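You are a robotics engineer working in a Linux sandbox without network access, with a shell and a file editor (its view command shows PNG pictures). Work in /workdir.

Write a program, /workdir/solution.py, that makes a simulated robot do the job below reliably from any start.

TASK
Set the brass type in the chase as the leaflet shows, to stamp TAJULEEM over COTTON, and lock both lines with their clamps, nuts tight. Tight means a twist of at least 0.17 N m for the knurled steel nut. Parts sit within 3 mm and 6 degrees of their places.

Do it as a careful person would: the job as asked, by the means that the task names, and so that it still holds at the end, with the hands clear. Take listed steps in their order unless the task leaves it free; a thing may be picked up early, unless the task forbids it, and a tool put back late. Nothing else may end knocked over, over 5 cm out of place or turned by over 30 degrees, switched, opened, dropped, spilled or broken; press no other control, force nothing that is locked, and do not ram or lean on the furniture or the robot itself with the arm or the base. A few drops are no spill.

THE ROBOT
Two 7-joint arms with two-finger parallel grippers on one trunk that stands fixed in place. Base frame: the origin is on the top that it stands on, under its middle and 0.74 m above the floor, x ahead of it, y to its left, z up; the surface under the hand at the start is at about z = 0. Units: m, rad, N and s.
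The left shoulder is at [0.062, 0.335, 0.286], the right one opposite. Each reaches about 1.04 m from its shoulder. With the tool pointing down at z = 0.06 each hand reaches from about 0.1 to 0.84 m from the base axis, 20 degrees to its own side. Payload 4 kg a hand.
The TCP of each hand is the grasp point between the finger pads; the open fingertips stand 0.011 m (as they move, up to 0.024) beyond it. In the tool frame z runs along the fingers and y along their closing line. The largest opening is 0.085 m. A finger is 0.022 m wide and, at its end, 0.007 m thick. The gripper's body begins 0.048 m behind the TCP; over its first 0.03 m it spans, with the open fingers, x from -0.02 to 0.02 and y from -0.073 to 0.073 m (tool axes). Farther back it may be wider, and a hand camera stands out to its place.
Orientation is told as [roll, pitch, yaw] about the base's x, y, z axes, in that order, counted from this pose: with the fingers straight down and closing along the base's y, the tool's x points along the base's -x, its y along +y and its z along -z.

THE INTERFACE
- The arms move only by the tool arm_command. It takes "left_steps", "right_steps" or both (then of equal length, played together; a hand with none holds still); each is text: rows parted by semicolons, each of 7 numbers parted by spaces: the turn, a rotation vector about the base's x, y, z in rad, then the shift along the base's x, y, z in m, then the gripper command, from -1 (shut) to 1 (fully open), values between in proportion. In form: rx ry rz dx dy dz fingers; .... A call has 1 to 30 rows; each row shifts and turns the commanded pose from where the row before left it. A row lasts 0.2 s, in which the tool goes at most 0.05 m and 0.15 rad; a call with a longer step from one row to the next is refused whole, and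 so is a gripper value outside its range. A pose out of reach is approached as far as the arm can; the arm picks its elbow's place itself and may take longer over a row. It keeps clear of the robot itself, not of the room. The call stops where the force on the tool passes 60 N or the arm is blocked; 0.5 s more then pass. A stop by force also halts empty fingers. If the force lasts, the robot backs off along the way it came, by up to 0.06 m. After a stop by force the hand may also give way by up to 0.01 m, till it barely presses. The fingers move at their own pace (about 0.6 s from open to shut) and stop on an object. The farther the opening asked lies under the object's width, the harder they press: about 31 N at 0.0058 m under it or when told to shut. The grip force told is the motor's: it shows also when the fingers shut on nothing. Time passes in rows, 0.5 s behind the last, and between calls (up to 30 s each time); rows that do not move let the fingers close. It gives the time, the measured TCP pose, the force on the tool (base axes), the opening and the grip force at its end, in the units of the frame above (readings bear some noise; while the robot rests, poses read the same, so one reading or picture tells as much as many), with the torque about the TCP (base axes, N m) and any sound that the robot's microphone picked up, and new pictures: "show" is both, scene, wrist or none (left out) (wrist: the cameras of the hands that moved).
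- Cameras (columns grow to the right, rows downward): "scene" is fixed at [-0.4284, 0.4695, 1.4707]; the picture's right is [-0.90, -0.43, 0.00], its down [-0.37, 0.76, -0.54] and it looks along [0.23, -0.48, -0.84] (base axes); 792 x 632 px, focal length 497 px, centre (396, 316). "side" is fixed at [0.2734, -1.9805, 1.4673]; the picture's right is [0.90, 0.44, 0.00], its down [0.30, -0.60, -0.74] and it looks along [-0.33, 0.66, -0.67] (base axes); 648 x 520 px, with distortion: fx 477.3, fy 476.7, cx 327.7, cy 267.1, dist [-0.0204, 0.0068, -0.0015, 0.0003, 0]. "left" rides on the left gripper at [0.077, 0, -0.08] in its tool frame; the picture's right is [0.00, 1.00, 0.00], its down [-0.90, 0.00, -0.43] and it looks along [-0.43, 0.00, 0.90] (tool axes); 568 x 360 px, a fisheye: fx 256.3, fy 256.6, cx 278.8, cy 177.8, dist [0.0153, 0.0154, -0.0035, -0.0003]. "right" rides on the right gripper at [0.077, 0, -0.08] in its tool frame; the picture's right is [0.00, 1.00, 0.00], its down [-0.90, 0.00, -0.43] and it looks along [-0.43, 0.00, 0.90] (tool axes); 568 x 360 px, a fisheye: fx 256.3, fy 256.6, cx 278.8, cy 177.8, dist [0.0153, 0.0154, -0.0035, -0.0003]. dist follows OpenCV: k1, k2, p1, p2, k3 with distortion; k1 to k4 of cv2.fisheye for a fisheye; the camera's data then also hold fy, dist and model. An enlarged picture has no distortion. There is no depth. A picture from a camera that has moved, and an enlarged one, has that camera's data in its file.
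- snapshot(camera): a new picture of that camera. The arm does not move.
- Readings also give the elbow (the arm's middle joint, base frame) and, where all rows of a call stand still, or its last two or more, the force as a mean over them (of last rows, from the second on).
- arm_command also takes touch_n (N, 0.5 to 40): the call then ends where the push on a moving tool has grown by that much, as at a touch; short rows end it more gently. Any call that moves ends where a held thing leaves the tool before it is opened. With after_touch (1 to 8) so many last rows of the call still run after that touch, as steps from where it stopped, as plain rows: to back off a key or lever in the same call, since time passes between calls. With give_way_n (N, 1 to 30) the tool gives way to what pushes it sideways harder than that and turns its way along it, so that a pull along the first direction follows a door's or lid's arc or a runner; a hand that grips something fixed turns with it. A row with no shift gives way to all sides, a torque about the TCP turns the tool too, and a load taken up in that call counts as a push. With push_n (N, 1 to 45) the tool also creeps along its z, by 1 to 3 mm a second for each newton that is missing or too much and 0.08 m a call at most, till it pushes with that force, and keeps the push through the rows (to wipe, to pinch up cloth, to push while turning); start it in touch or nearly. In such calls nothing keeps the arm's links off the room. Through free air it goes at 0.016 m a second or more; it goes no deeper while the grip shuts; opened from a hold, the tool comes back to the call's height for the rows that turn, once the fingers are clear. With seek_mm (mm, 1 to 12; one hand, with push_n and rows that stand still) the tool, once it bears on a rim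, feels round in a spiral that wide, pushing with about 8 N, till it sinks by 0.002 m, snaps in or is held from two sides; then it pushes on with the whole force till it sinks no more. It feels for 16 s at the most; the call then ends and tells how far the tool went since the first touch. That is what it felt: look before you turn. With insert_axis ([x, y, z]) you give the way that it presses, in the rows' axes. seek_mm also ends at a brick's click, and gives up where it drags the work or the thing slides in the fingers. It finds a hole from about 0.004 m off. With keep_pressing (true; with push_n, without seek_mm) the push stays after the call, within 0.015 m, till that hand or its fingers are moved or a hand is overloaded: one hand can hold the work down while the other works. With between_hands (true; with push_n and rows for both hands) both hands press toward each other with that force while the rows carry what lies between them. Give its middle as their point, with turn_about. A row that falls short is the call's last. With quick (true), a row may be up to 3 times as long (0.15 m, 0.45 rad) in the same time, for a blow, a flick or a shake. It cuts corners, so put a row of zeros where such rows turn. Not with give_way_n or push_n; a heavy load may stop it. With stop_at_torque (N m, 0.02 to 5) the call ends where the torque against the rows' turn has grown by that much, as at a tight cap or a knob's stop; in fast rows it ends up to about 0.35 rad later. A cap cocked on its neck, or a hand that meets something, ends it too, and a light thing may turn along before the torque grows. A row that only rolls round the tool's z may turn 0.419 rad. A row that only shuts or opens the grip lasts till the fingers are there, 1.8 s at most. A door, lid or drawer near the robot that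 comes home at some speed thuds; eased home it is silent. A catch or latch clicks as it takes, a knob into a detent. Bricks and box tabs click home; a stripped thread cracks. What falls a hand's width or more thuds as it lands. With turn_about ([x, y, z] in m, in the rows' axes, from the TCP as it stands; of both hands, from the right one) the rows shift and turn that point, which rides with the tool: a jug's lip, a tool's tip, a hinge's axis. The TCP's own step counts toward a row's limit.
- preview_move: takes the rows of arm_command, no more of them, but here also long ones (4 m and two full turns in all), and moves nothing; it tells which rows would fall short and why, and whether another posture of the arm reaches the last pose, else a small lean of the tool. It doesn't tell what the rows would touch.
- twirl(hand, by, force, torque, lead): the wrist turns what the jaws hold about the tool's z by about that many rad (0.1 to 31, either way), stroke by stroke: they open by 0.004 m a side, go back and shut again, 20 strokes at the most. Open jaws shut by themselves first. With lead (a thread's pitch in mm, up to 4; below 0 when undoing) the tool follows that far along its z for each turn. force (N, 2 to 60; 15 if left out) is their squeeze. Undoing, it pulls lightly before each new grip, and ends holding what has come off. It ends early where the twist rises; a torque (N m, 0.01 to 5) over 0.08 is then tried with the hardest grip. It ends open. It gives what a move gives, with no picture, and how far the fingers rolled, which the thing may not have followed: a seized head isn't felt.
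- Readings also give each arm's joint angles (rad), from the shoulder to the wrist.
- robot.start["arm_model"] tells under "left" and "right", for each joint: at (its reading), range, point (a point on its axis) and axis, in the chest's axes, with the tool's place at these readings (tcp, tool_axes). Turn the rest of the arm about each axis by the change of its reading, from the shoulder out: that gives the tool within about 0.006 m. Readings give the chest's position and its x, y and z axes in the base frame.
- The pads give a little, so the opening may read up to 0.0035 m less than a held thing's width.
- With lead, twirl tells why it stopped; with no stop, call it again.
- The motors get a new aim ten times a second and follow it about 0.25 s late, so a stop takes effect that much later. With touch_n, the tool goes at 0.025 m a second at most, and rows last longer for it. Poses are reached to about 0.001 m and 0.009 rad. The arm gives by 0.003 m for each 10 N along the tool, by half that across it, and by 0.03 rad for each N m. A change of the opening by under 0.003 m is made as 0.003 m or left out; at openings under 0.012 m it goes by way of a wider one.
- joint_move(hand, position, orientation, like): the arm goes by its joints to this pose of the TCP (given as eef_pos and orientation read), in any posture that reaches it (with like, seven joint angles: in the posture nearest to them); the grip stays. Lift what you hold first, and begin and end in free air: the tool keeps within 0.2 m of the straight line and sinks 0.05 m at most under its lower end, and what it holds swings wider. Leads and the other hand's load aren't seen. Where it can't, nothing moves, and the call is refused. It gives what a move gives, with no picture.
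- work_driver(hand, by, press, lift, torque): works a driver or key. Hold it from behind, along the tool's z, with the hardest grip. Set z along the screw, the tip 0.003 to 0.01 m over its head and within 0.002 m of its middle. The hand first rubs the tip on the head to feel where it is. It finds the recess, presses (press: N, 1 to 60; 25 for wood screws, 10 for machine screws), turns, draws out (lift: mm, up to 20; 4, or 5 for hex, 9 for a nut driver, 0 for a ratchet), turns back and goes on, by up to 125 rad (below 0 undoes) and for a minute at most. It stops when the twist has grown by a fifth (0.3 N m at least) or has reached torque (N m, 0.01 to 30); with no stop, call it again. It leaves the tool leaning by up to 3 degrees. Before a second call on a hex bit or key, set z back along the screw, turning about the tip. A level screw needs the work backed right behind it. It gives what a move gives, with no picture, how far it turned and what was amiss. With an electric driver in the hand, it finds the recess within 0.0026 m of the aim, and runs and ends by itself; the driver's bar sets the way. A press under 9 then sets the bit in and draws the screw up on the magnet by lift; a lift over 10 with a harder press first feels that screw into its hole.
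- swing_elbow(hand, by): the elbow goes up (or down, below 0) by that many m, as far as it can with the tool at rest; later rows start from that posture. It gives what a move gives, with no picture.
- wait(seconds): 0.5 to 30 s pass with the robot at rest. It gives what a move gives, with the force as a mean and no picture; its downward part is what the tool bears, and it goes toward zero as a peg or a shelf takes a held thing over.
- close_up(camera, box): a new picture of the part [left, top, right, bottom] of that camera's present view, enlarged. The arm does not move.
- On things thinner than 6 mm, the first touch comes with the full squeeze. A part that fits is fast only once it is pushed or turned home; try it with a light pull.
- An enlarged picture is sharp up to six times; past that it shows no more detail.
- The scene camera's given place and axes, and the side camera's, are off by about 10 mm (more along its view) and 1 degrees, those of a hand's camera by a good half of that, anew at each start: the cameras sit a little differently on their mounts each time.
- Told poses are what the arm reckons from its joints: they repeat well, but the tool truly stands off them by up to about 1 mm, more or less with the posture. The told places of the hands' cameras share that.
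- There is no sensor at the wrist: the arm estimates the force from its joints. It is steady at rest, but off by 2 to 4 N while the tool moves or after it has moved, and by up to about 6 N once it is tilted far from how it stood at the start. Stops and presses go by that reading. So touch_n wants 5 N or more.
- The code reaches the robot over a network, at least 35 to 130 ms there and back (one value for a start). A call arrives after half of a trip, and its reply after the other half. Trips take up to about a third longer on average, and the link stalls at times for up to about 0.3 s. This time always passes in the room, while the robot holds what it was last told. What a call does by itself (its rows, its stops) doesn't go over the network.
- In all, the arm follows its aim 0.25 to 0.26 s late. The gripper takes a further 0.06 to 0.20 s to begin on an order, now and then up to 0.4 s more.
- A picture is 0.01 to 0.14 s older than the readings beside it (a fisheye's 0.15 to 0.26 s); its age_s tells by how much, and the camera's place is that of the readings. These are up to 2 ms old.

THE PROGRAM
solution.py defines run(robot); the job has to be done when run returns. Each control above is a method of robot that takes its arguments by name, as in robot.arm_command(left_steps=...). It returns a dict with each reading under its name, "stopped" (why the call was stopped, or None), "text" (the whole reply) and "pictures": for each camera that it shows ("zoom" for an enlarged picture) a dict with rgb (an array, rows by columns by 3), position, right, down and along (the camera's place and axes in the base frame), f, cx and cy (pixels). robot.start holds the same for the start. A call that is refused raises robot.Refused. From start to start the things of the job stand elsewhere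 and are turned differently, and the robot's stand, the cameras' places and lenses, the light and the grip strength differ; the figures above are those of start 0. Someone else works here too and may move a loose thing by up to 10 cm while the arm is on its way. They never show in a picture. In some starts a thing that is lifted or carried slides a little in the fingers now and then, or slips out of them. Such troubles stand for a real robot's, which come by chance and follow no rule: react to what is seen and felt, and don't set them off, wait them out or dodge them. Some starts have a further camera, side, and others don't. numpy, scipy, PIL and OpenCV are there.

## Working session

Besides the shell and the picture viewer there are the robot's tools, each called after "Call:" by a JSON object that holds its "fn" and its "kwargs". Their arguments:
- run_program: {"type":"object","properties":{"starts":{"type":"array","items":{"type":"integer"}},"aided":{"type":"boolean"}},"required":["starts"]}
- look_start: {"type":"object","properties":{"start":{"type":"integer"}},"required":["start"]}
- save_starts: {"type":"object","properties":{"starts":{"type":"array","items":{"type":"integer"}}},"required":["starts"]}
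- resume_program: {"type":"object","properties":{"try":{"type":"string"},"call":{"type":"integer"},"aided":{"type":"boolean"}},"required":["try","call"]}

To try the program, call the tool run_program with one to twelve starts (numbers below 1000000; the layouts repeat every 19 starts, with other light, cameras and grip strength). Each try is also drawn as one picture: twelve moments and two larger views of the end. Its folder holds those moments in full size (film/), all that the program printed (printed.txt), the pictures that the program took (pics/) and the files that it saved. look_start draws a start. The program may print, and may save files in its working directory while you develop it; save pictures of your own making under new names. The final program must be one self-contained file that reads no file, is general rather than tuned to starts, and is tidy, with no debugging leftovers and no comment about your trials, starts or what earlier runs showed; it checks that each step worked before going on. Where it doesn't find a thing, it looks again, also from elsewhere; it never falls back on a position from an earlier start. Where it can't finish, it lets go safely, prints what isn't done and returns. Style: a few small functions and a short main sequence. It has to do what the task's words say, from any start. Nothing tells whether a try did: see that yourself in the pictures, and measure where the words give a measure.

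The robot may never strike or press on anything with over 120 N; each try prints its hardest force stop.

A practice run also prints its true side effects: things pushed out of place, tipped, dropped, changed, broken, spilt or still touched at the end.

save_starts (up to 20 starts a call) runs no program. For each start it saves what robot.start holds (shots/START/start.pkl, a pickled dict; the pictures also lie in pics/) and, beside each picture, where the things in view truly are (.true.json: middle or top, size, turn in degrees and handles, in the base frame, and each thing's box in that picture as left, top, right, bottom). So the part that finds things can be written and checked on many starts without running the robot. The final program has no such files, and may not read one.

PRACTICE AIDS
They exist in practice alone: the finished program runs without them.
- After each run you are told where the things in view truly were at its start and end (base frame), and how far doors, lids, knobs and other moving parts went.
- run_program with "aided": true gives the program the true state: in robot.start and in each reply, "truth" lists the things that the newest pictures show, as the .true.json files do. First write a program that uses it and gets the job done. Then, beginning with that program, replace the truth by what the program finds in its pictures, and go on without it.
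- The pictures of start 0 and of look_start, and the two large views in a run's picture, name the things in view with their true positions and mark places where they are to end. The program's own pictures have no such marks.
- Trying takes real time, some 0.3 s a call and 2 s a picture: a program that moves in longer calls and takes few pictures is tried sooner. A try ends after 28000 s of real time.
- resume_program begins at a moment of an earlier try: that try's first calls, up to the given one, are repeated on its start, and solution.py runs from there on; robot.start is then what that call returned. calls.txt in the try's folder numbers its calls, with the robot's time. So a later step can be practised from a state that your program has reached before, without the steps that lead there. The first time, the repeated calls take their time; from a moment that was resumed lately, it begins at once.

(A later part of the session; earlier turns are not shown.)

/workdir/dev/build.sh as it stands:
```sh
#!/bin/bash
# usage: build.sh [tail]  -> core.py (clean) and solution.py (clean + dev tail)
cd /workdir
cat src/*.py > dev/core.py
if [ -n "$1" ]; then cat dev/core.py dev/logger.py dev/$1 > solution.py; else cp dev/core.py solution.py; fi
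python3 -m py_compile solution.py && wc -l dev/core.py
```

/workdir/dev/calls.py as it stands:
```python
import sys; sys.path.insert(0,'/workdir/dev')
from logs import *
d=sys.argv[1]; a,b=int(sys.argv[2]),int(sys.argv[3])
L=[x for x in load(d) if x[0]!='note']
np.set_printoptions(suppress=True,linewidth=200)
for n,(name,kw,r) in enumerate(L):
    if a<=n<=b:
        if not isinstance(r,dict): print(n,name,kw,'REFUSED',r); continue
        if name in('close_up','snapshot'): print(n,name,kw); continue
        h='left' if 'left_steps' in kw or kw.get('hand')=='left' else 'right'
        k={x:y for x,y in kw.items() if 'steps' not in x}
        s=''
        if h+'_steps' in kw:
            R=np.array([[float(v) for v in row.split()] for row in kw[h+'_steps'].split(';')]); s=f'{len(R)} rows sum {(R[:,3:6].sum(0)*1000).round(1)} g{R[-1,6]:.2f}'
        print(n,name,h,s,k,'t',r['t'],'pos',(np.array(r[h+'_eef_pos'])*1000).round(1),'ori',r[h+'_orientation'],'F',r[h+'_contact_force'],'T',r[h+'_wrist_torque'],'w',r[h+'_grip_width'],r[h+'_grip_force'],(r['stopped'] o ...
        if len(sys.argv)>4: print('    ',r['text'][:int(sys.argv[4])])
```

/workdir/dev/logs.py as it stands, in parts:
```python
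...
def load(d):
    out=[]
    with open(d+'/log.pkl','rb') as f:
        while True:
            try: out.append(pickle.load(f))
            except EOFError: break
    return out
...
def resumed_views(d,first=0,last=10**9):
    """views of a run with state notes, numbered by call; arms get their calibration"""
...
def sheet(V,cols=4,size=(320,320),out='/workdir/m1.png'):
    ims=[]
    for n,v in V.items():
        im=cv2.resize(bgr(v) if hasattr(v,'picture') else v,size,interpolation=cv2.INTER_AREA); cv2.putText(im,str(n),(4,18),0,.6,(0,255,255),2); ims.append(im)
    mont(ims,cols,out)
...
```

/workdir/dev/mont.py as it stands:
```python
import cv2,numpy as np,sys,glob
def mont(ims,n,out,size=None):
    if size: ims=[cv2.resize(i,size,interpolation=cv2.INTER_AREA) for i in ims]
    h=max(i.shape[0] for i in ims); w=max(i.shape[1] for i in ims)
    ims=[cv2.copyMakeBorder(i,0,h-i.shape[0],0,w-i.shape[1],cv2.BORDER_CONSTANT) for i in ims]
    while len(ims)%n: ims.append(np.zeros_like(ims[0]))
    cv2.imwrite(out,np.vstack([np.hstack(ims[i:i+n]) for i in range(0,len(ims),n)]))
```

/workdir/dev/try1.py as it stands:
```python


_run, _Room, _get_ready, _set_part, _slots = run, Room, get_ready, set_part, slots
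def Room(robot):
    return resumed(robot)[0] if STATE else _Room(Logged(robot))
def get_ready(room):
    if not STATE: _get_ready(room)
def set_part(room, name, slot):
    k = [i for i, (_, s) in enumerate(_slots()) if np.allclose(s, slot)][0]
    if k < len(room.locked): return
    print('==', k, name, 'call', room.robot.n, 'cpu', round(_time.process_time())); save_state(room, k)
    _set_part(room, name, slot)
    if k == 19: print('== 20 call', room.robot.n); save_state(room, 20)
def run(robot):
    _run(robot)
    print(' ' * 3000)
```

```bash
cd /workdir && dev/build.sh try1.py
```

```text
1419 dev/core.py
```

Call:
{"fn": "run_program", "kwargs": {"starts": [0,1,3,4]}}

```text
start 0: the program ran to its end; ended at 1436 s after 1027 calls; force stops 0; side effects: none; picture: runs/026_start0/film.png
truly, at the start (base frame, m): brass t letter middle [0.486, -0.287, 0.012], turned 31.0 degrees; brass a letter middle [0.216, -0.11, 0.012], turned 3.0 degrees; brass j letter middle [0.438, 0.14, 0.012], turned -19.0 degrees; brass u letter middle [0.09, -0.182, 0.012], turned 1.0 degrees; brass l letter middle [0.258, 0.139, 0.012], turned -167.0 degrees; brass e letter middle [0.229, -0.245, 0.012], turned 138.0 degrees; brass e letter middle [0.361, -0.28, 0.012], turned 5.0 degrees; brass m letter middle [0.124, 0.091, 0.012], turned -178.0 degrees; blue wedge clamp middle [0.432, 0.259, 0.01], turned 167.0 degrees; blank spacer middle [0.124, 0.174, 0.01], turned 108.0 degrees; brass c letter middle [0.386, 0.39, 0.022], turned 68.0 degrees; brass o letter middle [0.513, -0.132, 0.012], turned -97.0 degrees; brass t letter middle [0.321, 0.251, 0.02], turned -97.0 degrees; brass t letter middle [0.164, -0.266, 0.012], turned 108.0 degrees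; brass o letter middle [0.19, 0.126, 0.012], turned 13.0 degrees; brass n letter middle [0.483, -0.089, 0.012], turned -134.0 degrees
truly, at the end (base frame, m): brass t letter middle [0.381, 0.001, 0.02], turned -90.0 degrees; brass a letter middle [0.381, 0.017, 0.02], turned -90.0 degrees; brass j letter middle [0.381, 0.031, 0.02], turned -90.0 degrees; brass u letter middle [0.381, 0.044, 0.02], turned -90.0 degrees; brass l letter middle [0.381, 0.058, 0.02], turned -90.0 degrees; brass e letter middle [0.381, 0.084, 0.02], turned -90.0 degrees; brass e letter middle [0.382, 0.071, 0.02], turned -90.0 degrees; brass m letter middle [0.381, 0.1, 0.02], turned -90.0 degrees; blue wedge clamp middle [0.33, 0.139, 0.018], turned -91.0 degrees; blank spacer middle [0.329, 0.105, 0.018], turned 89.0 degrees; brass c letter middle [0.329, 0.013, 0.02], turned -90.0 degrees; brass o letter middle [0.329, 0.075, 0.02], turned -90.0 degrees; brass t letter middle [0.329, 0.059, 0.02], turned -90.0 degrees; brass t letter middle [0.329, 0.045, 0.02], turned -90.0 degrees; brass o letter middle [0.329, 0.029, 0.02], turned 90.0 degrees; brass n letter middle [0.329, 0.091, 0.02], turned -91.0 degrees

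start 1: the program ran to its end; ended at 750 s after 498 calls; force stops 0; side effects: none; picture: runs/026_start1/film.png
truly, at the start (base frame, m): brass t letter middle [0.263, -0.104, 0.012], turned -68.0 degrees; brass a letter middle [0.733, -0.13, 0.012], turned -79.0 degrees; brass j letter middle [0.192, 0.074, 0.012], turned 24.0 degrees; brass u letter middle [0.643, -0.029, 0.02], turned -76.0 degrees; brass l letter middle [0.388, -0.139, 0.012], turned 62.0 degrees; brass e letter middle [0.515, -0.116, 0.012], turned 152.0 degrees; brass e letter middle [0.535, -0.272, 0.012], turned 68.0 degrees; brass m letter middle [0.095, -0.101, 0.012], turned -169.0 degrees; blue wedge clamp middle [0.173, 0.181, 0.01], turned 109.0 degrees; blank spacer middle [0.275, -0.205, 0.01], turned 127.0 degrees; brass c letter middle [0.046, -0.137, 0.012], turned 147.0 degrees; brass o letter middle [0.438, -0.115, 0.012], turned 144.0 degrees; brass t letter middle [0.161, -0.097, 0.011], turned 6.0 degrees; brass t letter middle [0.249, 0.081, 0.012], turned -10.0 degrees; brass o letter middle [0.131, -0.189, 0.012], turned -163.0 degrees; brass n letter middle [0.669, 0.074, 0.012], turned 91.0 degrees
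truly, at the end (base frame, m): brass t letter middle [0.449, 0.032, 0.02], turned 0.0 degrees; brass a letter middle [0.434, 0.031, 0.02], turned 0.0 degrees; brass j letter middle [0.42, 0.031, 0.02], turned 0.0 degrees; brass u letter middle [0.406, 0.031, 0.02], turned 0.0 degrees; brass l letter middle [0.392, 0.031, 0.02], turned 0.0 degrees; brass e letter middle [0.38, 0.031, 0.02], turned 0.0 degrees; brass e letter middle [0.459, -0.206, 0.007], turned -58.0 degrees; brass m letter middle [0.095, -0.101, 0.012], turned -169.0 degrees; blue wedge clamp middle [0.173, 0.181, 0.01], turned 109.0 degrees; blank spacer middle [0.275, -0.205, 0.01], turned 127.0 degrees; brass c letter middle [0.046, -0.137, 0.012], turned 147.0 degrees; brass o letter middle [0.438, -0.115, 0.012], turned 144.0 degrees; brass t letter middle [0.161, -0.097, 0.011], turned 6.0 degrees; brass t letter middle [0.249, 0.081, 0.012], turned -10.0 degrees; brass o letter middle [0.131, -0.189, 0.012], turned -163.0 degrees; brass n letter middle [0.669, 0.074, 0.012], turned 91.0 degrees

start 3: the program ran to its end; ended at 904 s after 554 calls; force stops 0; side effects: none; picture: runs/026_start3/film.png
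truly, at the start (base frame, m): brass t letter middle [0.257, -0.143, 0.012], turned -104.0 degrees; brass a letter middle [0.313, -0.288, 0.02], turned -105.0 degrees; brass j letter middle [0.447, 0.068, 0.012], turned -71.0 degrees; brass u letter middle [0.44, -0.148, 0.012], turned -36.0 degrees; brass l letter middle [0.234, 0.05, 0.012], turned -148.0 degrees; brass e letter middle [0.161, -0.314, 0.012], turned 116.0 degrees; brass e letter middle [0.411, -0.327, 0.007], turned -34.0 degrees; brass m letter middle [0.476, -0.002, 0.012], turned -180.0 degrees; blue wedge clamp middle [0.197, -0.238, 0.01], turned -21.0 degrees; blank spacer middle [0.252, 0.003, 0.01], turned 16.0 degrees; brass c letter middle [0.24, -0.091, 0.012], turned -171.0 degrees; brass o letter middle [0.093, -0.432, 0.012], turned 117.0 degrees; brass t letter middle [0.255, 0.145, 0.007], turned -32.0 degrees; brass t letter middle [0.306, -0.498, 0.012], turned 33.0 degrees; brass o letter middle [0.438, 0.164, 0.012], turned 128.0 degrees; brass n letter middle [0.422, -0.542, 0.012], turned -64.0 degrees
truly, at the end (base frame, m): brass t letter middle [0.257, -0.143, 0.012], turned -104.0 degrees; brass a letter middle [0.381, -0.184, 0.02], turned -90.0 degrees; brass j letter middle [0.381, -0.17, 0.02], turned -90.0 degrees; brass u letter middle [0.381, -0.156, 0.02], turned -90.0 degrees; brass l letter middle [0.381, -0.143, 0.02], turned -90.0 degrees; brass e letter middle [0.381, -0.13, 0.02], turned -90.0 degrees; brass e letter middle [0.227, -0.195, 0.007], turned 5.0 degrees; brass m letter middle [0.476, -0.002, 0.012], turned -180.0 degrees; blue wedge clamp middle [0.197, -0.238, 0.01], turned -21.0 degrees; blank spacer middle [0.252, 0.003, 0.01], turned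 16.0 degrees; brass c letter middle [0.24, -0.091, 0.012], turned -171.0 degrees; brass o letter middle [0.093, -0.432, 0.012], turned 117.0 degrees; brass t letter middle [0.255, 0.145, 0.007], turned -32.0 degrees; brass t letter middle [0.381, -0.199, 0.02], turned -90.0 degrees; brass o letter middle [0.438, 0.164, 0.012], turned 128.0 degrees; brass n letter middle [0.422, -0.542, 0.012], turned -64.0 degrees

start 4: the program ran to its end; ended at 1870 s after 1464 calls; force stops 0; side effects: none; picture: runs/026_start4/film.png
truly, at the start (base frame, m): brass t letter middle [0.253, -0.091, 0.007], turned 108.0 degrees; brass a letter middle [0.161, 0.062, 0.012], turned -15.0 degrees; brass j letter middle [0.301, 0.357, 0.02], turned -168.0 degrees; brass u letter middle [0.218, 0.071, 0.012], turned -31.0 degrees; brass l letter middle [0.228, 0.134, 0.012], turned -167.0 degrees; brass e letter middle [0.174, -0.187, 0.012], turned 102.0 degrees; brass e letter middle [0.214, -0.231, 0.012], turned -18.0 degrees; brass m letter middle [0.206, 0.382, 0.012], turned -144.0 degrees; blue wedge clamp middle [0.45, 0.173, 0.01], turned 145.0 degrees; blank spacer middle [0.345, 0.297, 0.018], turned -1.0 degrees; brass c letter middle [0.426, 0.299, 0.011], turned -82.0 degrees; brass o letter middle [0.378, -0.304, 0.012], turned -36.0 degrees; brass t letter middle [0.463, 0.242, 0.012], turned -77.0 degrees; brass t letter middle [0.439, -0.04, 0.012], turned 23.0 degrees; brass o letter middle [0.447, 0.106, 0.012], turned -71.0 degrees; brass n letter middle [0.203, 0.024, 0.012], turned -66.0 degrees
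truly, at the end (base frame, m): brass a letter middle [0.381, 0.016, 0.02], turned -90.0 degrees; brass u letter middle [0.381, 0.044, 0.02], turned -90.0 degrees; brass l letter middle [0.381, 0.057, 0.02], turned -90.0 degrees; brass e letter middle [0.381, 0.07, 0.02], turned -90.0 degrees; brass e letter middle [0.381, 0.083, 0.02], turned -90.0 degrees; brass m letter middle [0.381, 0.1, 0.02], turned -90.0 degrees; blue wedge clamp middle [0.381, 0.139, 0.018], turned -90.0 degrees; blank spacer middle [0.328, 0.127, 0.018], turned -180.0 degrees; brass c letter middle [0.329, 0.012, 0.02], turned -90.0 degrees; brass o letter middle [0.329, 0.028, 0.02], turned -90.0 degrees; brass t letter middle [0.329, 0.044, 0.02], turned -90.0 degrees; brass o letter middle [0.329, 0.074, 0.02], turned -90.0 degrees; brass n letter middle [0.329, 0.091, 0.02], turned 91.0 degrees; blank spacer middle [0.329, -0.001, 0.018], turned -90.0 degrees; blue wedge clamp middle [0.204, 0.157, 0.01], turned -150.0 degrees; knurled steel nut middle [0.198, 0.319, 0.005], turned 176.0 degrees
```

```bash
cd /workdir && ls runs | tail -4
```

```text
026_start0
026_start1
026_start3
026_start4
```

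```bash
cd /workdir && cat > dev/brief.sh <<'EOF'
#!/bin/bash
# one line per slot, plus mishaps
for d in "$@"; do echo "#### $d"; grep -E "^==|Trying|^shift|Stopped|Out of|Both|calibration|Error|Traceback|-> None" runs/$d/printed.txt | sed -e 's/^== \([0-9]*\) \([A-Za-z]*\) call \([0-9]*\).*/\1\2@\3/' | tr '\n' ';' | cut -c1-2600; echo; done
EOF
chmod +x dev/brief.sh; dev/brief.sh 026_start0 026_start4; for s in 1 3; do echo "### $s"; sed -n '/^== 6/,$p' runs/026_start$s/printed.txt | cut -c1-150 | head -50; done
```

```text
#### 026_start0
left calibration [0.584 0.577] [-1.2  4.   2.1] [-0.26 -0.21  0.22];right calibration [0.519 0.511] [-5.2 -0.   3.2] [-0.08 -0.5  -0.2 ];0T@29;1A@78;2J@108;3U@135;4L@163;5E@193;6E@222;7M@248;8spacer@279;9C@308;shift False [0.268 0.032 0.001];10O@358;11T@388;shift False [ 0.268 -0.008  0.001];12T@439;13O@468;14N@496;15spacer@524;16clamp@557;17clamp@589;18nut@621;19nut@815;== 20 call 1010;Both lines are locked.;

#### 026_start4
left calibration [0.563 0.554] [-0.6 -1.7 -6. ] [0.37 0.13 0.2 ];right calibration [0.569 0.561] [6.9 1.1 3.7] [ 0.12 -0.24 -0.26];0T@28;1A@77;2J@107;shift False [ 0.254 -0.004  0.001];3U@157;Trying again: the U slipped out of the fingers;shift False [0.174 0.116 0.001];4L@274;5E@302;6E@332;7M@363;shift False [0.254 0.076 0.001];Trying again: the M slipped out of the fingers;8spacer@429;shift False [0.254 0.046 0.011];shift False [ 0.434 -0.044  0.001];9C@505;shift False [ 0.243 -0.004  0.011];shift False [ 0.234 -0.044  0.001];10O@594;11T@624;12T@652;shift False [ 0.434 -0.044  0.001];13O@716;14N@744;15spacer@773;16clamp@800;17clamp@832;Trying again: the clamp did not go onto its stud;Trying again: the clamp did not go in;Trying again: the clamp could not be made out over the chase;shift False [0.254 0.076 0.001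];Trying again: the clamp did not go onto its stud;Trying again: the clamp did not go in;Trying again: the clamp did not go in;shift False [0.234 0.156 0.001];Trying again: the clamp did not go onto its stud;Trying again: the clamp did not go onto its stud;Trying again: the clamp slipped out of the fingers;shift False [0.204 0.156 0.001];Stopped, as the clamp could not be set. Not done: clamp, nut, nut;

### 1
== 6 E call 237 cpu 34
examined E [ 0.535 -0.271  0.015] 0.95 -> ('E', np.float64(0.91))
take right 0.84 seen 0.92 [ 0.5 -0.9  0.2]
gripped 20.7 20.8 [-0.0004 -0.0002  0.0001]
Trying again: the E slipped out of the fingers
examined block [ 0.162 -0.096  0.014] 0.87 -> ('T', np.float64(0.83))
examined block [ 0.461 -0.209  0.01 ] 0.77 -> ('E', np.float64(0.71))
shift False [ 0.409 -0.089  0.008]
take right 1.56 seen 0.38 [ 0.7  0.4 -0.1]
Trying again: the E is no longer where it was
examined block [ 0.459 -0.207  0.01 ] 0.8 -> ('E', np.float64(0.78))
shift False [ 0.371 -0.094  0.008]
take right 1.13 seen 0.38 [-0.2  0.3  0.3]
Trying again: the E is no longer where it was
examined block [ 0.459 -0.207  0.01 ] 0.8 -> ('E', np.float64(0.77))
shift False [ 0.409 -0.099  0.008]
take right 1.16 seen 0.38 [-0.2  0.1  0.2]
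Trying again: the E is no longer where it was
examined block [ 0.459 -0.207  0.01 ] 0.8 -> ('E', np.float64(0.77))
shift False [ 0.331 -0.074  0.008]
take right 1.81 seen 0.38 [-0.2 -0.2  0.1]
Trying again: the E is no longer where it was
examined block [ 0.459 -0.207  0.01 ] 0.79 -> ('E', np.float64(0.78))
shift False [ 0.409 -0.089  0.008]
take right 1.83 seen 0.38 [-0.3  0.5  0.1]
Trying again: the E is no longer where it was
examined block [ 0.459 -0.206  0.01 ] 0.81 -> ('E', np.float64(0.77))
shift False [ 0.32  -0.063  0.008]
take right 1.2 seen 0.38 [-0.1  0.   0.2]
Trying again: the E is no longer where it was
examined block [ 0.459 -0.207  0.01 ] 0.79 -> ('E', np.float64(0.77))
shift False [ 0.489 -0.089  0.008]
take right 1.12 seen 0.37 [-0.3 -0.1  0.2]
Trying again: the E is no longer where it was
examined block [ 0.459 -0.207  0.01 ] 0.81 -> ('E', np.float64(0.77))
shift False [ 0.485 -0.085  0.008]
take right 1.2 seen 0.38 [-0.1  0.4  0. ]
Trying again: the E is no longer where it was
examined block [ 0.459 -0.206  0.01 ] 0.8 -> ('E', np.float64(0.77))
shift False [ 0.371 -0.094  0.008]
take right 1.15 seen 0.38 [ 0.  -0.   0.2]
Trying again: the E is no longer where it was
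examined block [ 0.459 -0.207  0.01 ] 0.81 -> ('E', np.float64(0.78))
shift False [ 0.32  -0.063  0.008]
take right 1.25 seen 0.37 [0.2 0.1 0.1]
Trying again: the E is no longer where it was
examined block [ 0.459 -0.207  0.01 ] 0.8 -> ('E', np.float64(0.78))
shift False [ 0.491 -0.154  0.008]
take right 1.25 seen 0.37 [-0.  -0.  -0.1]
Trying again: the E is no longer where it was
### 3
== 6 E call 247 cpu 34
examined block [0.257 0.144 0.01 ] 0.77 -> ('T', np.float64(0.81))
examined block [ 0.41  -0.324  0.014] 0.75 -> ('E', np.float64(0.77))
shift False [ 0.255 -0.042  0.008]
take right 1.94 seen 0.82 [ 0.5  0.2 -0. ]
gripped 20.8 20.8 [-0.0002 -0.0002 -0.0009]
examined E [ 0.266 -0.042  0.008] 1.0 -> ('E', np.float64(0.74))
shift False [ 0.216 -0.202  0.001]
take left 3.24 seen 0.79 [-0.4 -0.8 -0. ]
gripped 21.2 20.8 [ 0.      0.0004 -0.0002]
examined E [ 0.216 -0.202  0.012] 1.0 -> ('E', np.float64(0.78))
shift False [ 0.266 -0.042  0.001]
take left 3.13 seen 0.83 [ 0.4 -0.2 -0.1]
gripped 20.8 20.8 [ 0.0001  0.0001 -0.0003]
Trying again: the left hand did not get there
examined E [ 0.226 -0.195  0.008] 1.0 -> ('E', np.float64(0.78))
shift False [ 0.266 -0.053  0.008]
take left 0.99 seen 0.42 [0.  0.2 0.1]
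Trying again: the E is no longer where it was
examined block [ 0.227 -0.195  0.01 ] 0.88 -> ('E', np.float64(0.74))
shift False [ 0.246 -0.053  0.008]
take left 1.02 seen 0.43 [0.  0.2 0.3]
Trying again: the E is no longer where it was
examined block [ 0.227 -0.195  0.01 ] 0.88 -> ('E', np.float64(0.72))
shift False [ 0.271 -0.051  0.008]
take left 1.0 seen 0.42 [-0.4  0.2  0.3]
Trying again: the E is no longer where it was
examined block [ 0.227 -0.195  0.01 ] 0.87 -> ('E', np.float64(0.71))
shift False [ 0.191 -0.131  0.008]
take left 1.06 seen 0.42 [0.1 0.2 0.4]
Trying again: the E is no longer where it was
examined block [ 0.227 -0.195  0.01 ] 0.87 -> ('E', np.float64(0.72))
shift False [ 0.241 -0.051  0.008]
take left 1.04 seen 0.43 [-0.2  0.5  0.4]
Trying again: the E is no longer where it was
examined block [ 0.227 -0.195  0.01 ] 0.88 -> ('E', np.float64(0.74))
shift False [ 0.221 -0.131  0.008]
take left 1.03 seen 0.43 [0.1 0.4 0.3]
Trying again: the E is no longer where it was
examined block [ 0.227 -0.195  0.01 ] 0.86 -> ('E', np.float64(0.72))
shift False [ 0.216 -0.133  0.008]
take left 1.04 seen 0.42 [0.  0.1 0.4]
Trying again: the E is no longer where it was
examined block [ 0.226 -0.195  0.01 ] 0.87 -> ('E', np.float64(0.72))
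shift False [ 0.186 -0.173  0.008]
take left 1.03 seen 0.42 [-0.1  0.4  0.5]
Trying again: the E is no longer where it was
examined block [ 0.226 -0.196  0.01 ] 0.88 -> ('E', np.float64(0.72))
shift False [ 0.261 -0.051  0.008]
take left 1.01 seen 0.41 [0.1 0.2 0.3]
```

```bash
cd /workdir && sed -n '/^== 15/,$p' runs/026_start4/printed.txt | cut -c1-150 | head -62; grep -B3 -A8 "U slipped\|M slipped" runs/026_start4/printed.txt | cut -c1-130
```

```text
== 15 spacer call 773 cpu 88
examined spacer [0.343 0.298 0.014] 0.93 -> ('spacer', np.float64(0.91))
take left 1.45 seen 0.93 [-0.2 -0.6 -0.3]
gripped 20.7 20.8 [-0.0003  0.0002 -0.0004]
aim 0.77 [ 0.6 -0.5 -1.5] [ 0.  -1.3 -0. ] chase 0.6 [0.9 0.1 0.1] [-0.03 -0.05  0.01]
  floor [-4.9  0.7  3.2] [2.5 0.8 4.6]
  slid [ 1.2 -0.   4.7] [ 0.1  1.8 -0.3]
sits spacer 0.63 [-0.4 -0.5  0.2] [-2.3  0.2  1.6]
== 16 clamp call 800 cpu 91
examined clamp [0.449 0.175 0.014] 0.9 -> ('clamp', np.float64(0.82))
take left 1.61 seen 0.81 [-0.3 -0.1 -0. ]
gripped 21.2 20.8 [-0.0006 -0.0005 -0.0005]
aim 0.79 [-1.8  0.6 -0.1] [ 0.   0.8 -0.3] chase 0.65 [ 0.8 -0.1  0.4] [ 0.02 -0.03  0.08]
  stud [-0.3 -0.6 15.3] [ 1.4 -0.5 -1.2]
  floor [0.  0.2 1.1] [ 3.  -0.3  4.9]
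sits clamp 0.7 [-0.1  0.6  1.5] [ 0.2  0.2 -0.5]
== 17 clamp call 832 cpu 93
examined clamp [0.231 0.23  0.014] 0.79 -> ('clamp', np.float64(0.83))
take right 2.2 seen 0.8 [-0.9 -0.5 -0.2]
gripped 21.2 20.8 [0.0002 0.0001 0.0008]
aim 0.72 [-0.5 -0.3  0.8] [-0.   0.1  0.3] chase 0.47 [ 1.5 -0.4  0.8] [-0.02 -0.01 -0.09]
  stud [-0.8 -0.6 21.3] [2.  0.9 7.9]
aim 0.74 [-0.4 -0.1  0.6] [-0.   0.3  0.3] chase 0.45 [ 1.5 -0.4  0.5] [-0.01  0.07 -0.07]
  stud [-0.4  0.2 21.2] [0.9 1.1 4.2]
aim 0.74 [-0.4 -0.2  0.8] [-0.   0.3  0.3] chase 0.43 [ 1.4 -0.3  0.8] [-0.02 -0.01 -0.08]
  stud [ 1.2  0.4 20.9] [0.2 2.7 5.4]
aim 0.72 [-0.3  0.1  0.6] [-0.   0.4  0.3] chase 0.45 [ 1.6 -0.3  0.7] [-0.02 -0.01 -0.1 ]
  stud [-0.   1.6 20.9] [1.7 2.4 5.1]
aim 0.76 [-0.5 -0.   0.6] [-0.   0.5  0.3] chase 0.47 [ 1.6 -0.3  0.5] [-0.02  0.04 -0.11]
  stud [-1.9  0.  21.1] [0.8 1.3 3. ]
aim 0.75 [-0.5 -0.1  0.9] [-0.   0.1  0.2] chase 0.56 [1.6 0.4 0.4] [-0.02 -0.    0.15]
  stud [-0.3 -1.2 21.2] [0.1 0.6 4.4]
Trying again: the clamp did not go onto its stud
examined clamp [0.234 0.231 0.011] 1.0 -> ('clamp', np.float64(0.82))
take right 1.65 seen 0.8 [-0.9  0.7 -0.1]
gripped 21.2 20.8 [0.0003 0.0005 0.0003]
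aim 0.7 [-0.4 -0.3  0.5] [-0.1  0.2  0.4] chase 0.51 [ 1.4 -0.4  0.8] [-0.01  0.08 -0.09]
  stud [-0.1  0.2 20.3] [0.7 2.6 6.7]
aim 0.7 [-0.4 -0.1  0.3] [-0.1 -0.2  0.4] chase 0.56 [1.6 0.5 0.3] [-0.01  0.02  0.14]
  stud [ 0.2  0.3 20.4] [0.6 2.5 5.6]
aim 0.73 [-0.4 -0.2  0.4] [-0.1  0.5  0.4] chase 0.57 [1.9 0.5 0.3] [-0.01  0.02  0.12]
  stud [ 1.8  0.  21.4] [1.6 1.1 3.6]
aim 0.73 [ 0.  -0.2  0.6] [-0.   0.2  0.3] chase 0.56 [1.9 0.5 0.3] [-0.01 -0.01  0.13]
  stud [-0.2  0.8 20.9] [1.7 2.9 5.1]
aim 0.77 [-0.5 -0.4  0.6] [-0.   0.3  0.3] chase 0.47 [ 1.4 -0.3  1. ] [-0.02 -0.01 -0.06]
  stud [-1.7  0.2 20.9] [0.3 1.  4.4]
aim 0.72 [-0.2  0.3  0.4] [-0.   0.5  0.2] chase 0.46 [1.5 0.1 1.2] [-0.03 -0.03  0.01]
  stud [ 0.1 -1.1 20. ] [-0.2  1.5  5.3]
  floor [ 0.1 -1.3 19.4] [-0.9  1.8  5.7]
Trying again: the clamp did not go in
examined clamp [0.234 0.23  0.011] 1.0 -> ('clamp', np.float64(0.82))
take right 1.81 seen 0.84 [ 0.9  0.1 -0. ]
gripped 20.7 20.8 [ 0.0002 -0.0003 -0.001 ]
aim 0.42 [ 5.6 -1.  -0.7] [-0.   1.7 -0.3] chase 0.52 [ 0.6 -0.5  0.6] [0.02 0.05 0.07]
Trying again: the clamp could not be made out over the chase
examined clamp [0.234 0.229 0.011] 1.0 -> ('clamp', np.float64(0.81))
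shift False [0.254 0.076 0.001]
take right 1.02 seen 0.85 [ 0.3  0.  -0.3]
gripped 20.7 20.8 [-0.0001  0.0001  0.0004]
examined clamp [0.254 0.076 0.011] 1.0 -> ('clamp', np.float64(0.81))
take right 2.22 seen 0.84 [ 0.1 -0.3 -0.2]
gripped 20.7 20.8 [ 0.0003 -0.0001 -0.0007]
examined U [0.217 0.073 0.015] 0.9 -> ('U', np.float64(0.91))
take left 1.03 seen 0.9 [0.1 0.4 0.1]
gripped 20.7 20.8 [ 0.0001 -0.0004 -0.    ]
Trying again: the U slipped out of the fingers
examined block [0.425 0.297 0.014] 0.9 -> ('C', np.float64(0.75))
examined block [ 0.252 -0.091  0.01 ] 0.78 -> ('T', np.float64(0.82))
examined block [0.265 0.049 0.014] 0.77 -> ('U', np.float64(0.67))
shift False [0.174 0.116 0.001]
take right 3.27 seen 0.8 [-0.2 -1.2  0.2]
gripped 20.7 20.8 [-0.0001 -0.0001  0.0003]
examined U [0.174 0.116 0.012] 1.0 -> ('U', np.float64(0.9))
take right 0.74 seen 0.85 [-0.2  0.4  0.2]
--
examined M [0.254 0.076 0.012] 1.0 -> ('M', np.float64(0.91))
take right 0.49 seen 0.93 [0.7 0.3 0.1]
gripped 20.7 20.8 [-0.0002  0.0003  0.0002]
Trying again: the M slipped out of the fingers
examined M [0.346 0.099 0.015] 0.91 -> ('M', np.float64(0.89))
take right 0.49 seen 0.91 [-0.   0.2 -0.2]
gripped 20.7 20.8 [ 0.0002 -0.0002  0.0002]
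aim 0.82 [0.4 0.1 0.4] [-0.1 -1.  -0. ] chase 0.57 [1.6 0.  0.4] [-0.03  0.02  0.04]
  floor [-5.2  0.   1.3] [1.9 1.1 3.4]
  slid [-1.2 -0.1  2.4] [ 2.8  5.  -0.6]
sits M 0.89 [-0.7 -0.2  0.5] [-1.  -0.3 -0.7]
== 8 spacer call 429 cpu 55
```

```bash
cd /workdir && python3 - <<'EOF'
import sys; sys.path.insert(0,'dev')
from logs import *
room,V=resumed_views('runs/026_start4',778,875)
print(list(V))
ks=list(V)
sel=[k for k in ks if 780<=k<=800]+[k for k in ks if 815<k<=860]
sheet({k:V[k] for k in sel[:20]},5,(300,300))
EOF
```

```text
[778, 780, 786, 787, 799, 800, 802, 803, 805, 807, 813, 814, 824, 831, 832, 834, 835, 837, 841, 847, 848, 857, 858, 866, 867, 875]
```

View /workdir/m1.png

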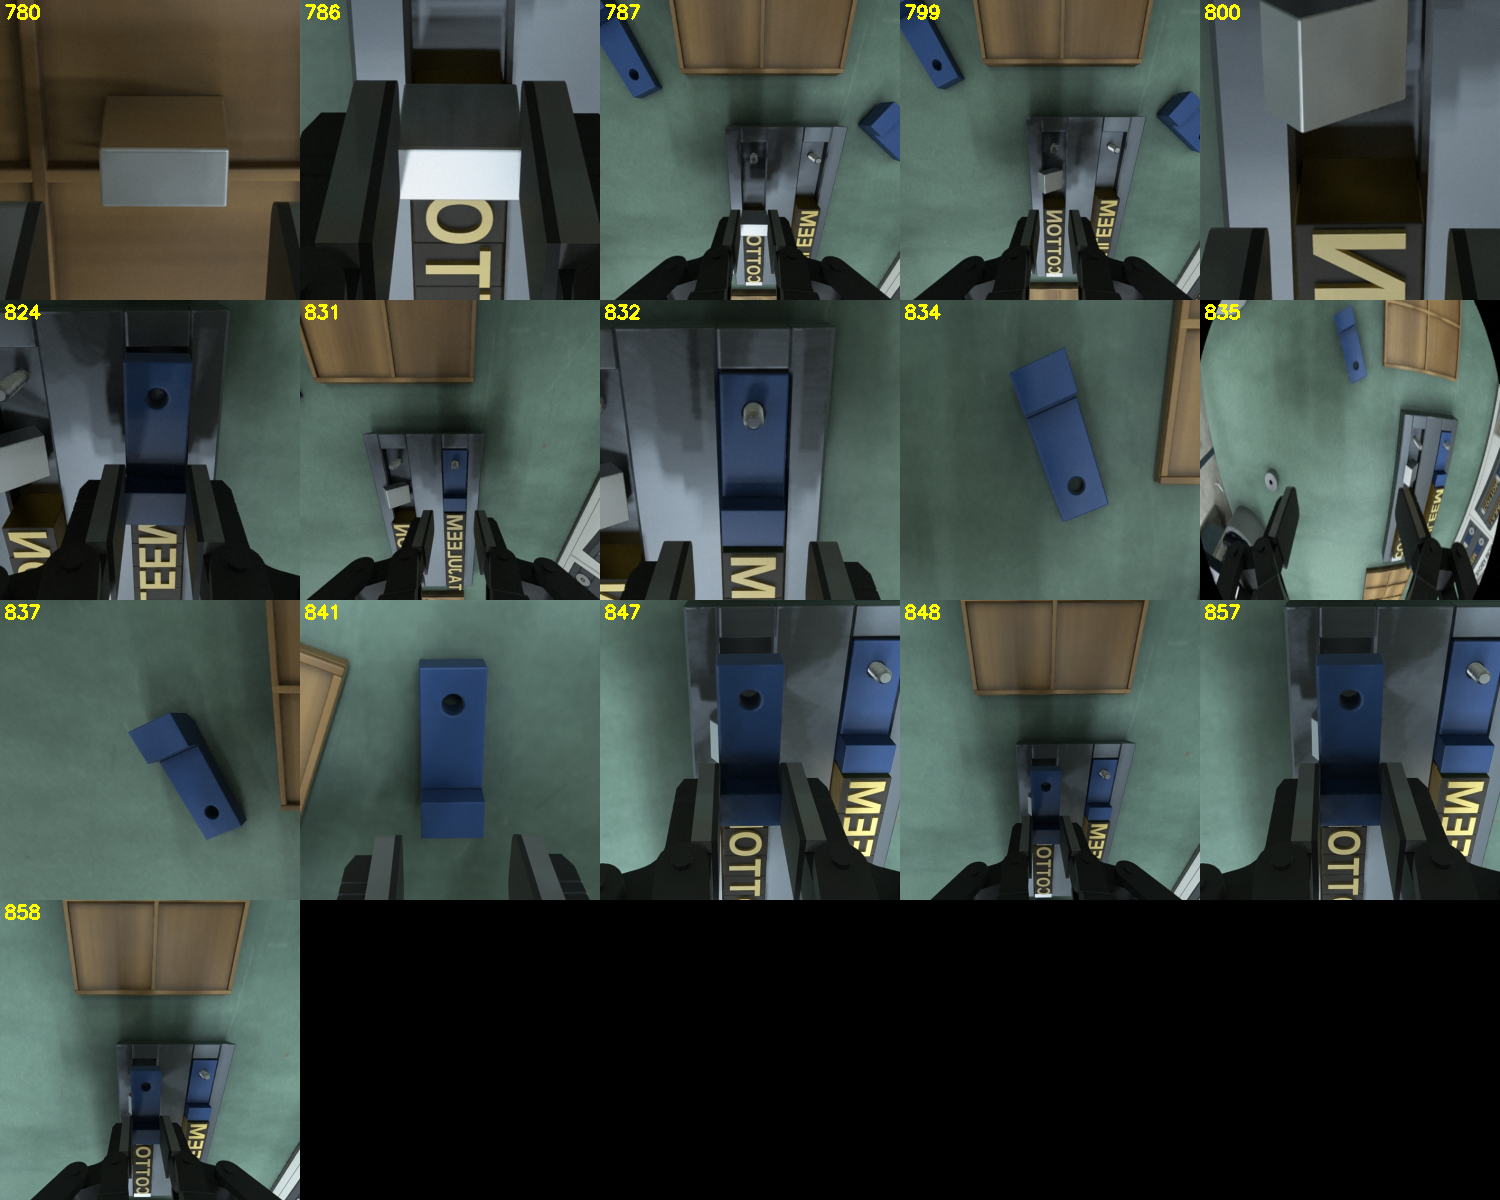

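```bash
cd /workdir && python3 dev/calls.py runs/026_start4 781 798 | cut -c1-220; python3 - <<'EOF'
import sys; sys.path.insert(0,'dev')
from logs import *
# all events where a held part was lost
for d in ('026_start0','026_start1','026_start3','026_start4'):
    L=[x for x in load('runs/'+d) if x[0]!='note']; prev={}; F=[]
    for n,(name,kw,r) in enumerate(L):
        if name!='arm_command' or not isinstance(r,dict): continue
        h='left' if 'left_steps' in kw else 'right'
        g=float(kw[h+'_steps'].split()[-1]); w=r[h+'_grip_width']
        if g==-1 and w>0.008: F.append(r[h+'_grip_force'])
        if g==-1 and prev.get(h,(0,0))[0]==-1 and prev[h][1]>0.008 and w<0.008: print(d,n,h,'lost; from',np.round(prev[h][2],3),'to',np.round(r[h+'_eef_pos'],3),'t',r['t'],'rows',kw[h+'_steps'].count(';')+1,r['stopped'],[l for l in r['text'].split('\n') if 'sound' in l or 'thud' in l])
        prev[h]=(g,w,r[h+'_eef_pos'])
    print(d,'grip force',np.median(F))
EOF
```

```text
781 arm_command left 1 rows sum [ -0.3  -0.5 -13.3] g-0.32 {} t 1113.7 pos [351.6 297.   68.4] ori [-0.007, -0.012, 3.129] F [0.7, 0.0, 0.1] T [0.09, -0.07, -0.01] w 0.0283 0.0 
782 arm_command left 3 rows sum [ -0.3   0.2 -22. ] g-0.32 {'touch_n': 9} t 1115.5 pos [351.2 296.7  46.6] ori [-0.007, -0.01, 3.129] F [1.4, -0.4, -0.8] T [0.14, 0.12, 0.06] w 0.0283 0.1 
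783 arm_command left 1 rows sum [0. 0. 0.] g-1.00 {} t 1116.7 pos [351.2 296.7  46.6] ori [-0.007, -0.01, 3.129] F [1.4, -0.6, -0.6] T [0.15, 0.11, 0.07] w 0.0207 28.7 
784 arm_command left 2 rows sum [-0.3 -0.2 20.4] g-1.00 {} t 1117.7 pos [350.6 296.7  67. ] ori [-0.007, -0.01, 3.129] F [1.4, 0.2, -1.9] T [-0.06, 0.05, -0.15] w 0.0207 28.7 
785 arm_command left 15 rows sum [ -22.4 -180.2   12.5] g-1.00 {} t 1121.2 pos [328.9 116.6  79.7] ori [0.002, -0.002, -1.574] F [1.4, -0.1, -0.2] T [-0.02, 0.23, 0.05] w 0.0207 29.1 
786 close_up {'camera': 'left', 'box': [226, 181, 325, 281]}
787 close_up {'camera': 'left', 'box': [105, 0, 446, 279]}
788 arm_command left 2 rows sum [-0.4 -1.2 -4.6] g-1.00 {} t 1122.4 pos [328.5 115.1  74.8] ori [0.002, 0.0, -1.574] F [1.6, -0.3, 0.2] T [0.07, 0.2, 0.11] w 0.0 23.3 stopped in row 2 (left hand): the held thing left the
789 arm_command left 2 rows sum [ -0.2   0.2 -26.1] g-1.00 {'touch_n': 8} t 1124.2 pos [328.6 115.1  50.2] ori [0.002, 0.0, -1.574] F [1.5, -0.5, 3.1] T [0.15, 0.31, 0.14] w 0.0 23.5 
790 arm_command left 2 rows sum [ 0.   0.  -1.2] g-1.00 {} t 1125.2 pos [329.  115.2  49.9] ori [0.004, 0.0, -1.573] F [2.5, 0.8, 4.6] T [0.17, 0.34, 0.1] w 0.0 23.3 
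791 arm_command left 1 rows sum [0.  0.  3.8] g-1.00 {} t 1125.9 pos [327.3 115.6  51.2] ori [0.0, 0.0, -1.574] F [1.7, -0.6, 0.1] T [0.14, 0.45, 0.01] w 0.0 23.9 
792 arm_command left 3 rows sum [ 0.  -4.5  0. ] g-1.00 {} t 1127.1 pos [328.3 111.1  51.5] ori [0.002, 0.0, -1.574] F [1.3, -0.2, 0.5] T [0.11, 0.43, 0.12] w 0.0 23.7 
793 arm_command left 2 rows sum [ 0.  -1.2  0. ] g-1.00 {} t 1128.1 pos [327.9 109.7  51.4] ori [0.002, 0.0, -1.574] F [1.6, 0.3, -0.2] T [0.12, 0.46, 0.09] w 0.0 23.5 
794 arm_command left 2 rows sum [ 0.  -1.2  0. ] g-1.00 {} t 1129.0 pos [328.2 109.1  51.4] ori [0.002, 0.0, -1.574] F [0.8, 0.2, -0.7] T [0.26, 0.3, 0.13] w 0.0 18.5 
795 arm_command left 2 rows sum [ 0.  -1.2  0. ] g-1.00 {} t 1130.0 pos [328.3 109.1  51.4] ori [0.0, 0.002, -1.574] F [0.1, 1.8, -0.3] T [0.29, 0.3, 0.12] w 0.0 18.6 
796 arm_command left 2 rows sum [ 0.   1.  -1.8] g-1.00 {} t 1131.0 pos [328.6 109.1  50.1] ori [0.002, 0.0, -1.574] F [1.0, 1.8, 4.3] T [0.19, 0.24, 0.1] w 0.0 19.3 
797 arm_command left 1 rows sum [0. 0. 0.] g-0.48 {} t 1132.1 pos [329.1 109.3  50.9] ori [0.004, 0.002, -1.574] F [2.5, 1.9, 3.4] T [0.22, 0.28, 0.03] w 0.0232 0.1 
798 arm_command left 3 rows sum [ 0.7  1.1 36.4] g-0.48 {} t 1133.3 pos [328.5 109.4  86.4] ori [0.004, 0.0, -1.574] F [1.6, -0.9, -0.7] T [0.25, 0.21, -0.03] w 0.0221 0.0 
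026_start0 grip force 30.8
026_start1 249 right lost; from [ 0.533 -0.278  0.058] to [ 0.468 -0.164  0.082] t 335.2 rows 12 stopped in row 5 (right hand): the held thing left the tool; the commanded pose is now the measured one []
026_start1 grip force 21.8
026_start3 grip force 38.8
026_start4 172 left lost; from [0.337 0.059 0.082] to [0.348 0.059 0.082] t 267.9 rows 12 stopped in row 3 (left hand): the held thing left the tool; the commanded pose is now the measured one []
026_start4 398 right lost; from [0.255 0.078 0.058] to [0.382 0.109 0.079] t 612.2 rows 7 stopped in row 6 (right hand): the held thing left the tool; the commanded pose is now the measured one []
026_start4 788 left lost; from [0.329 0.117 0.08 ] to [0.328 0.115 0.075] t 1122.4 rows 2 stopped in row 2 (left hand): the held thing left the tool; the commanded pose is now the measured one []
026_start4 1436 right lost; from [0.246 0.149 0.057] to [0.325 0.127 0.08 ] t 1826.6 rows 11 stopped in row 9 (right hand): the held thing left the tool; the commanded pose is now the measured one []
026_start4 grip force 28.8
```

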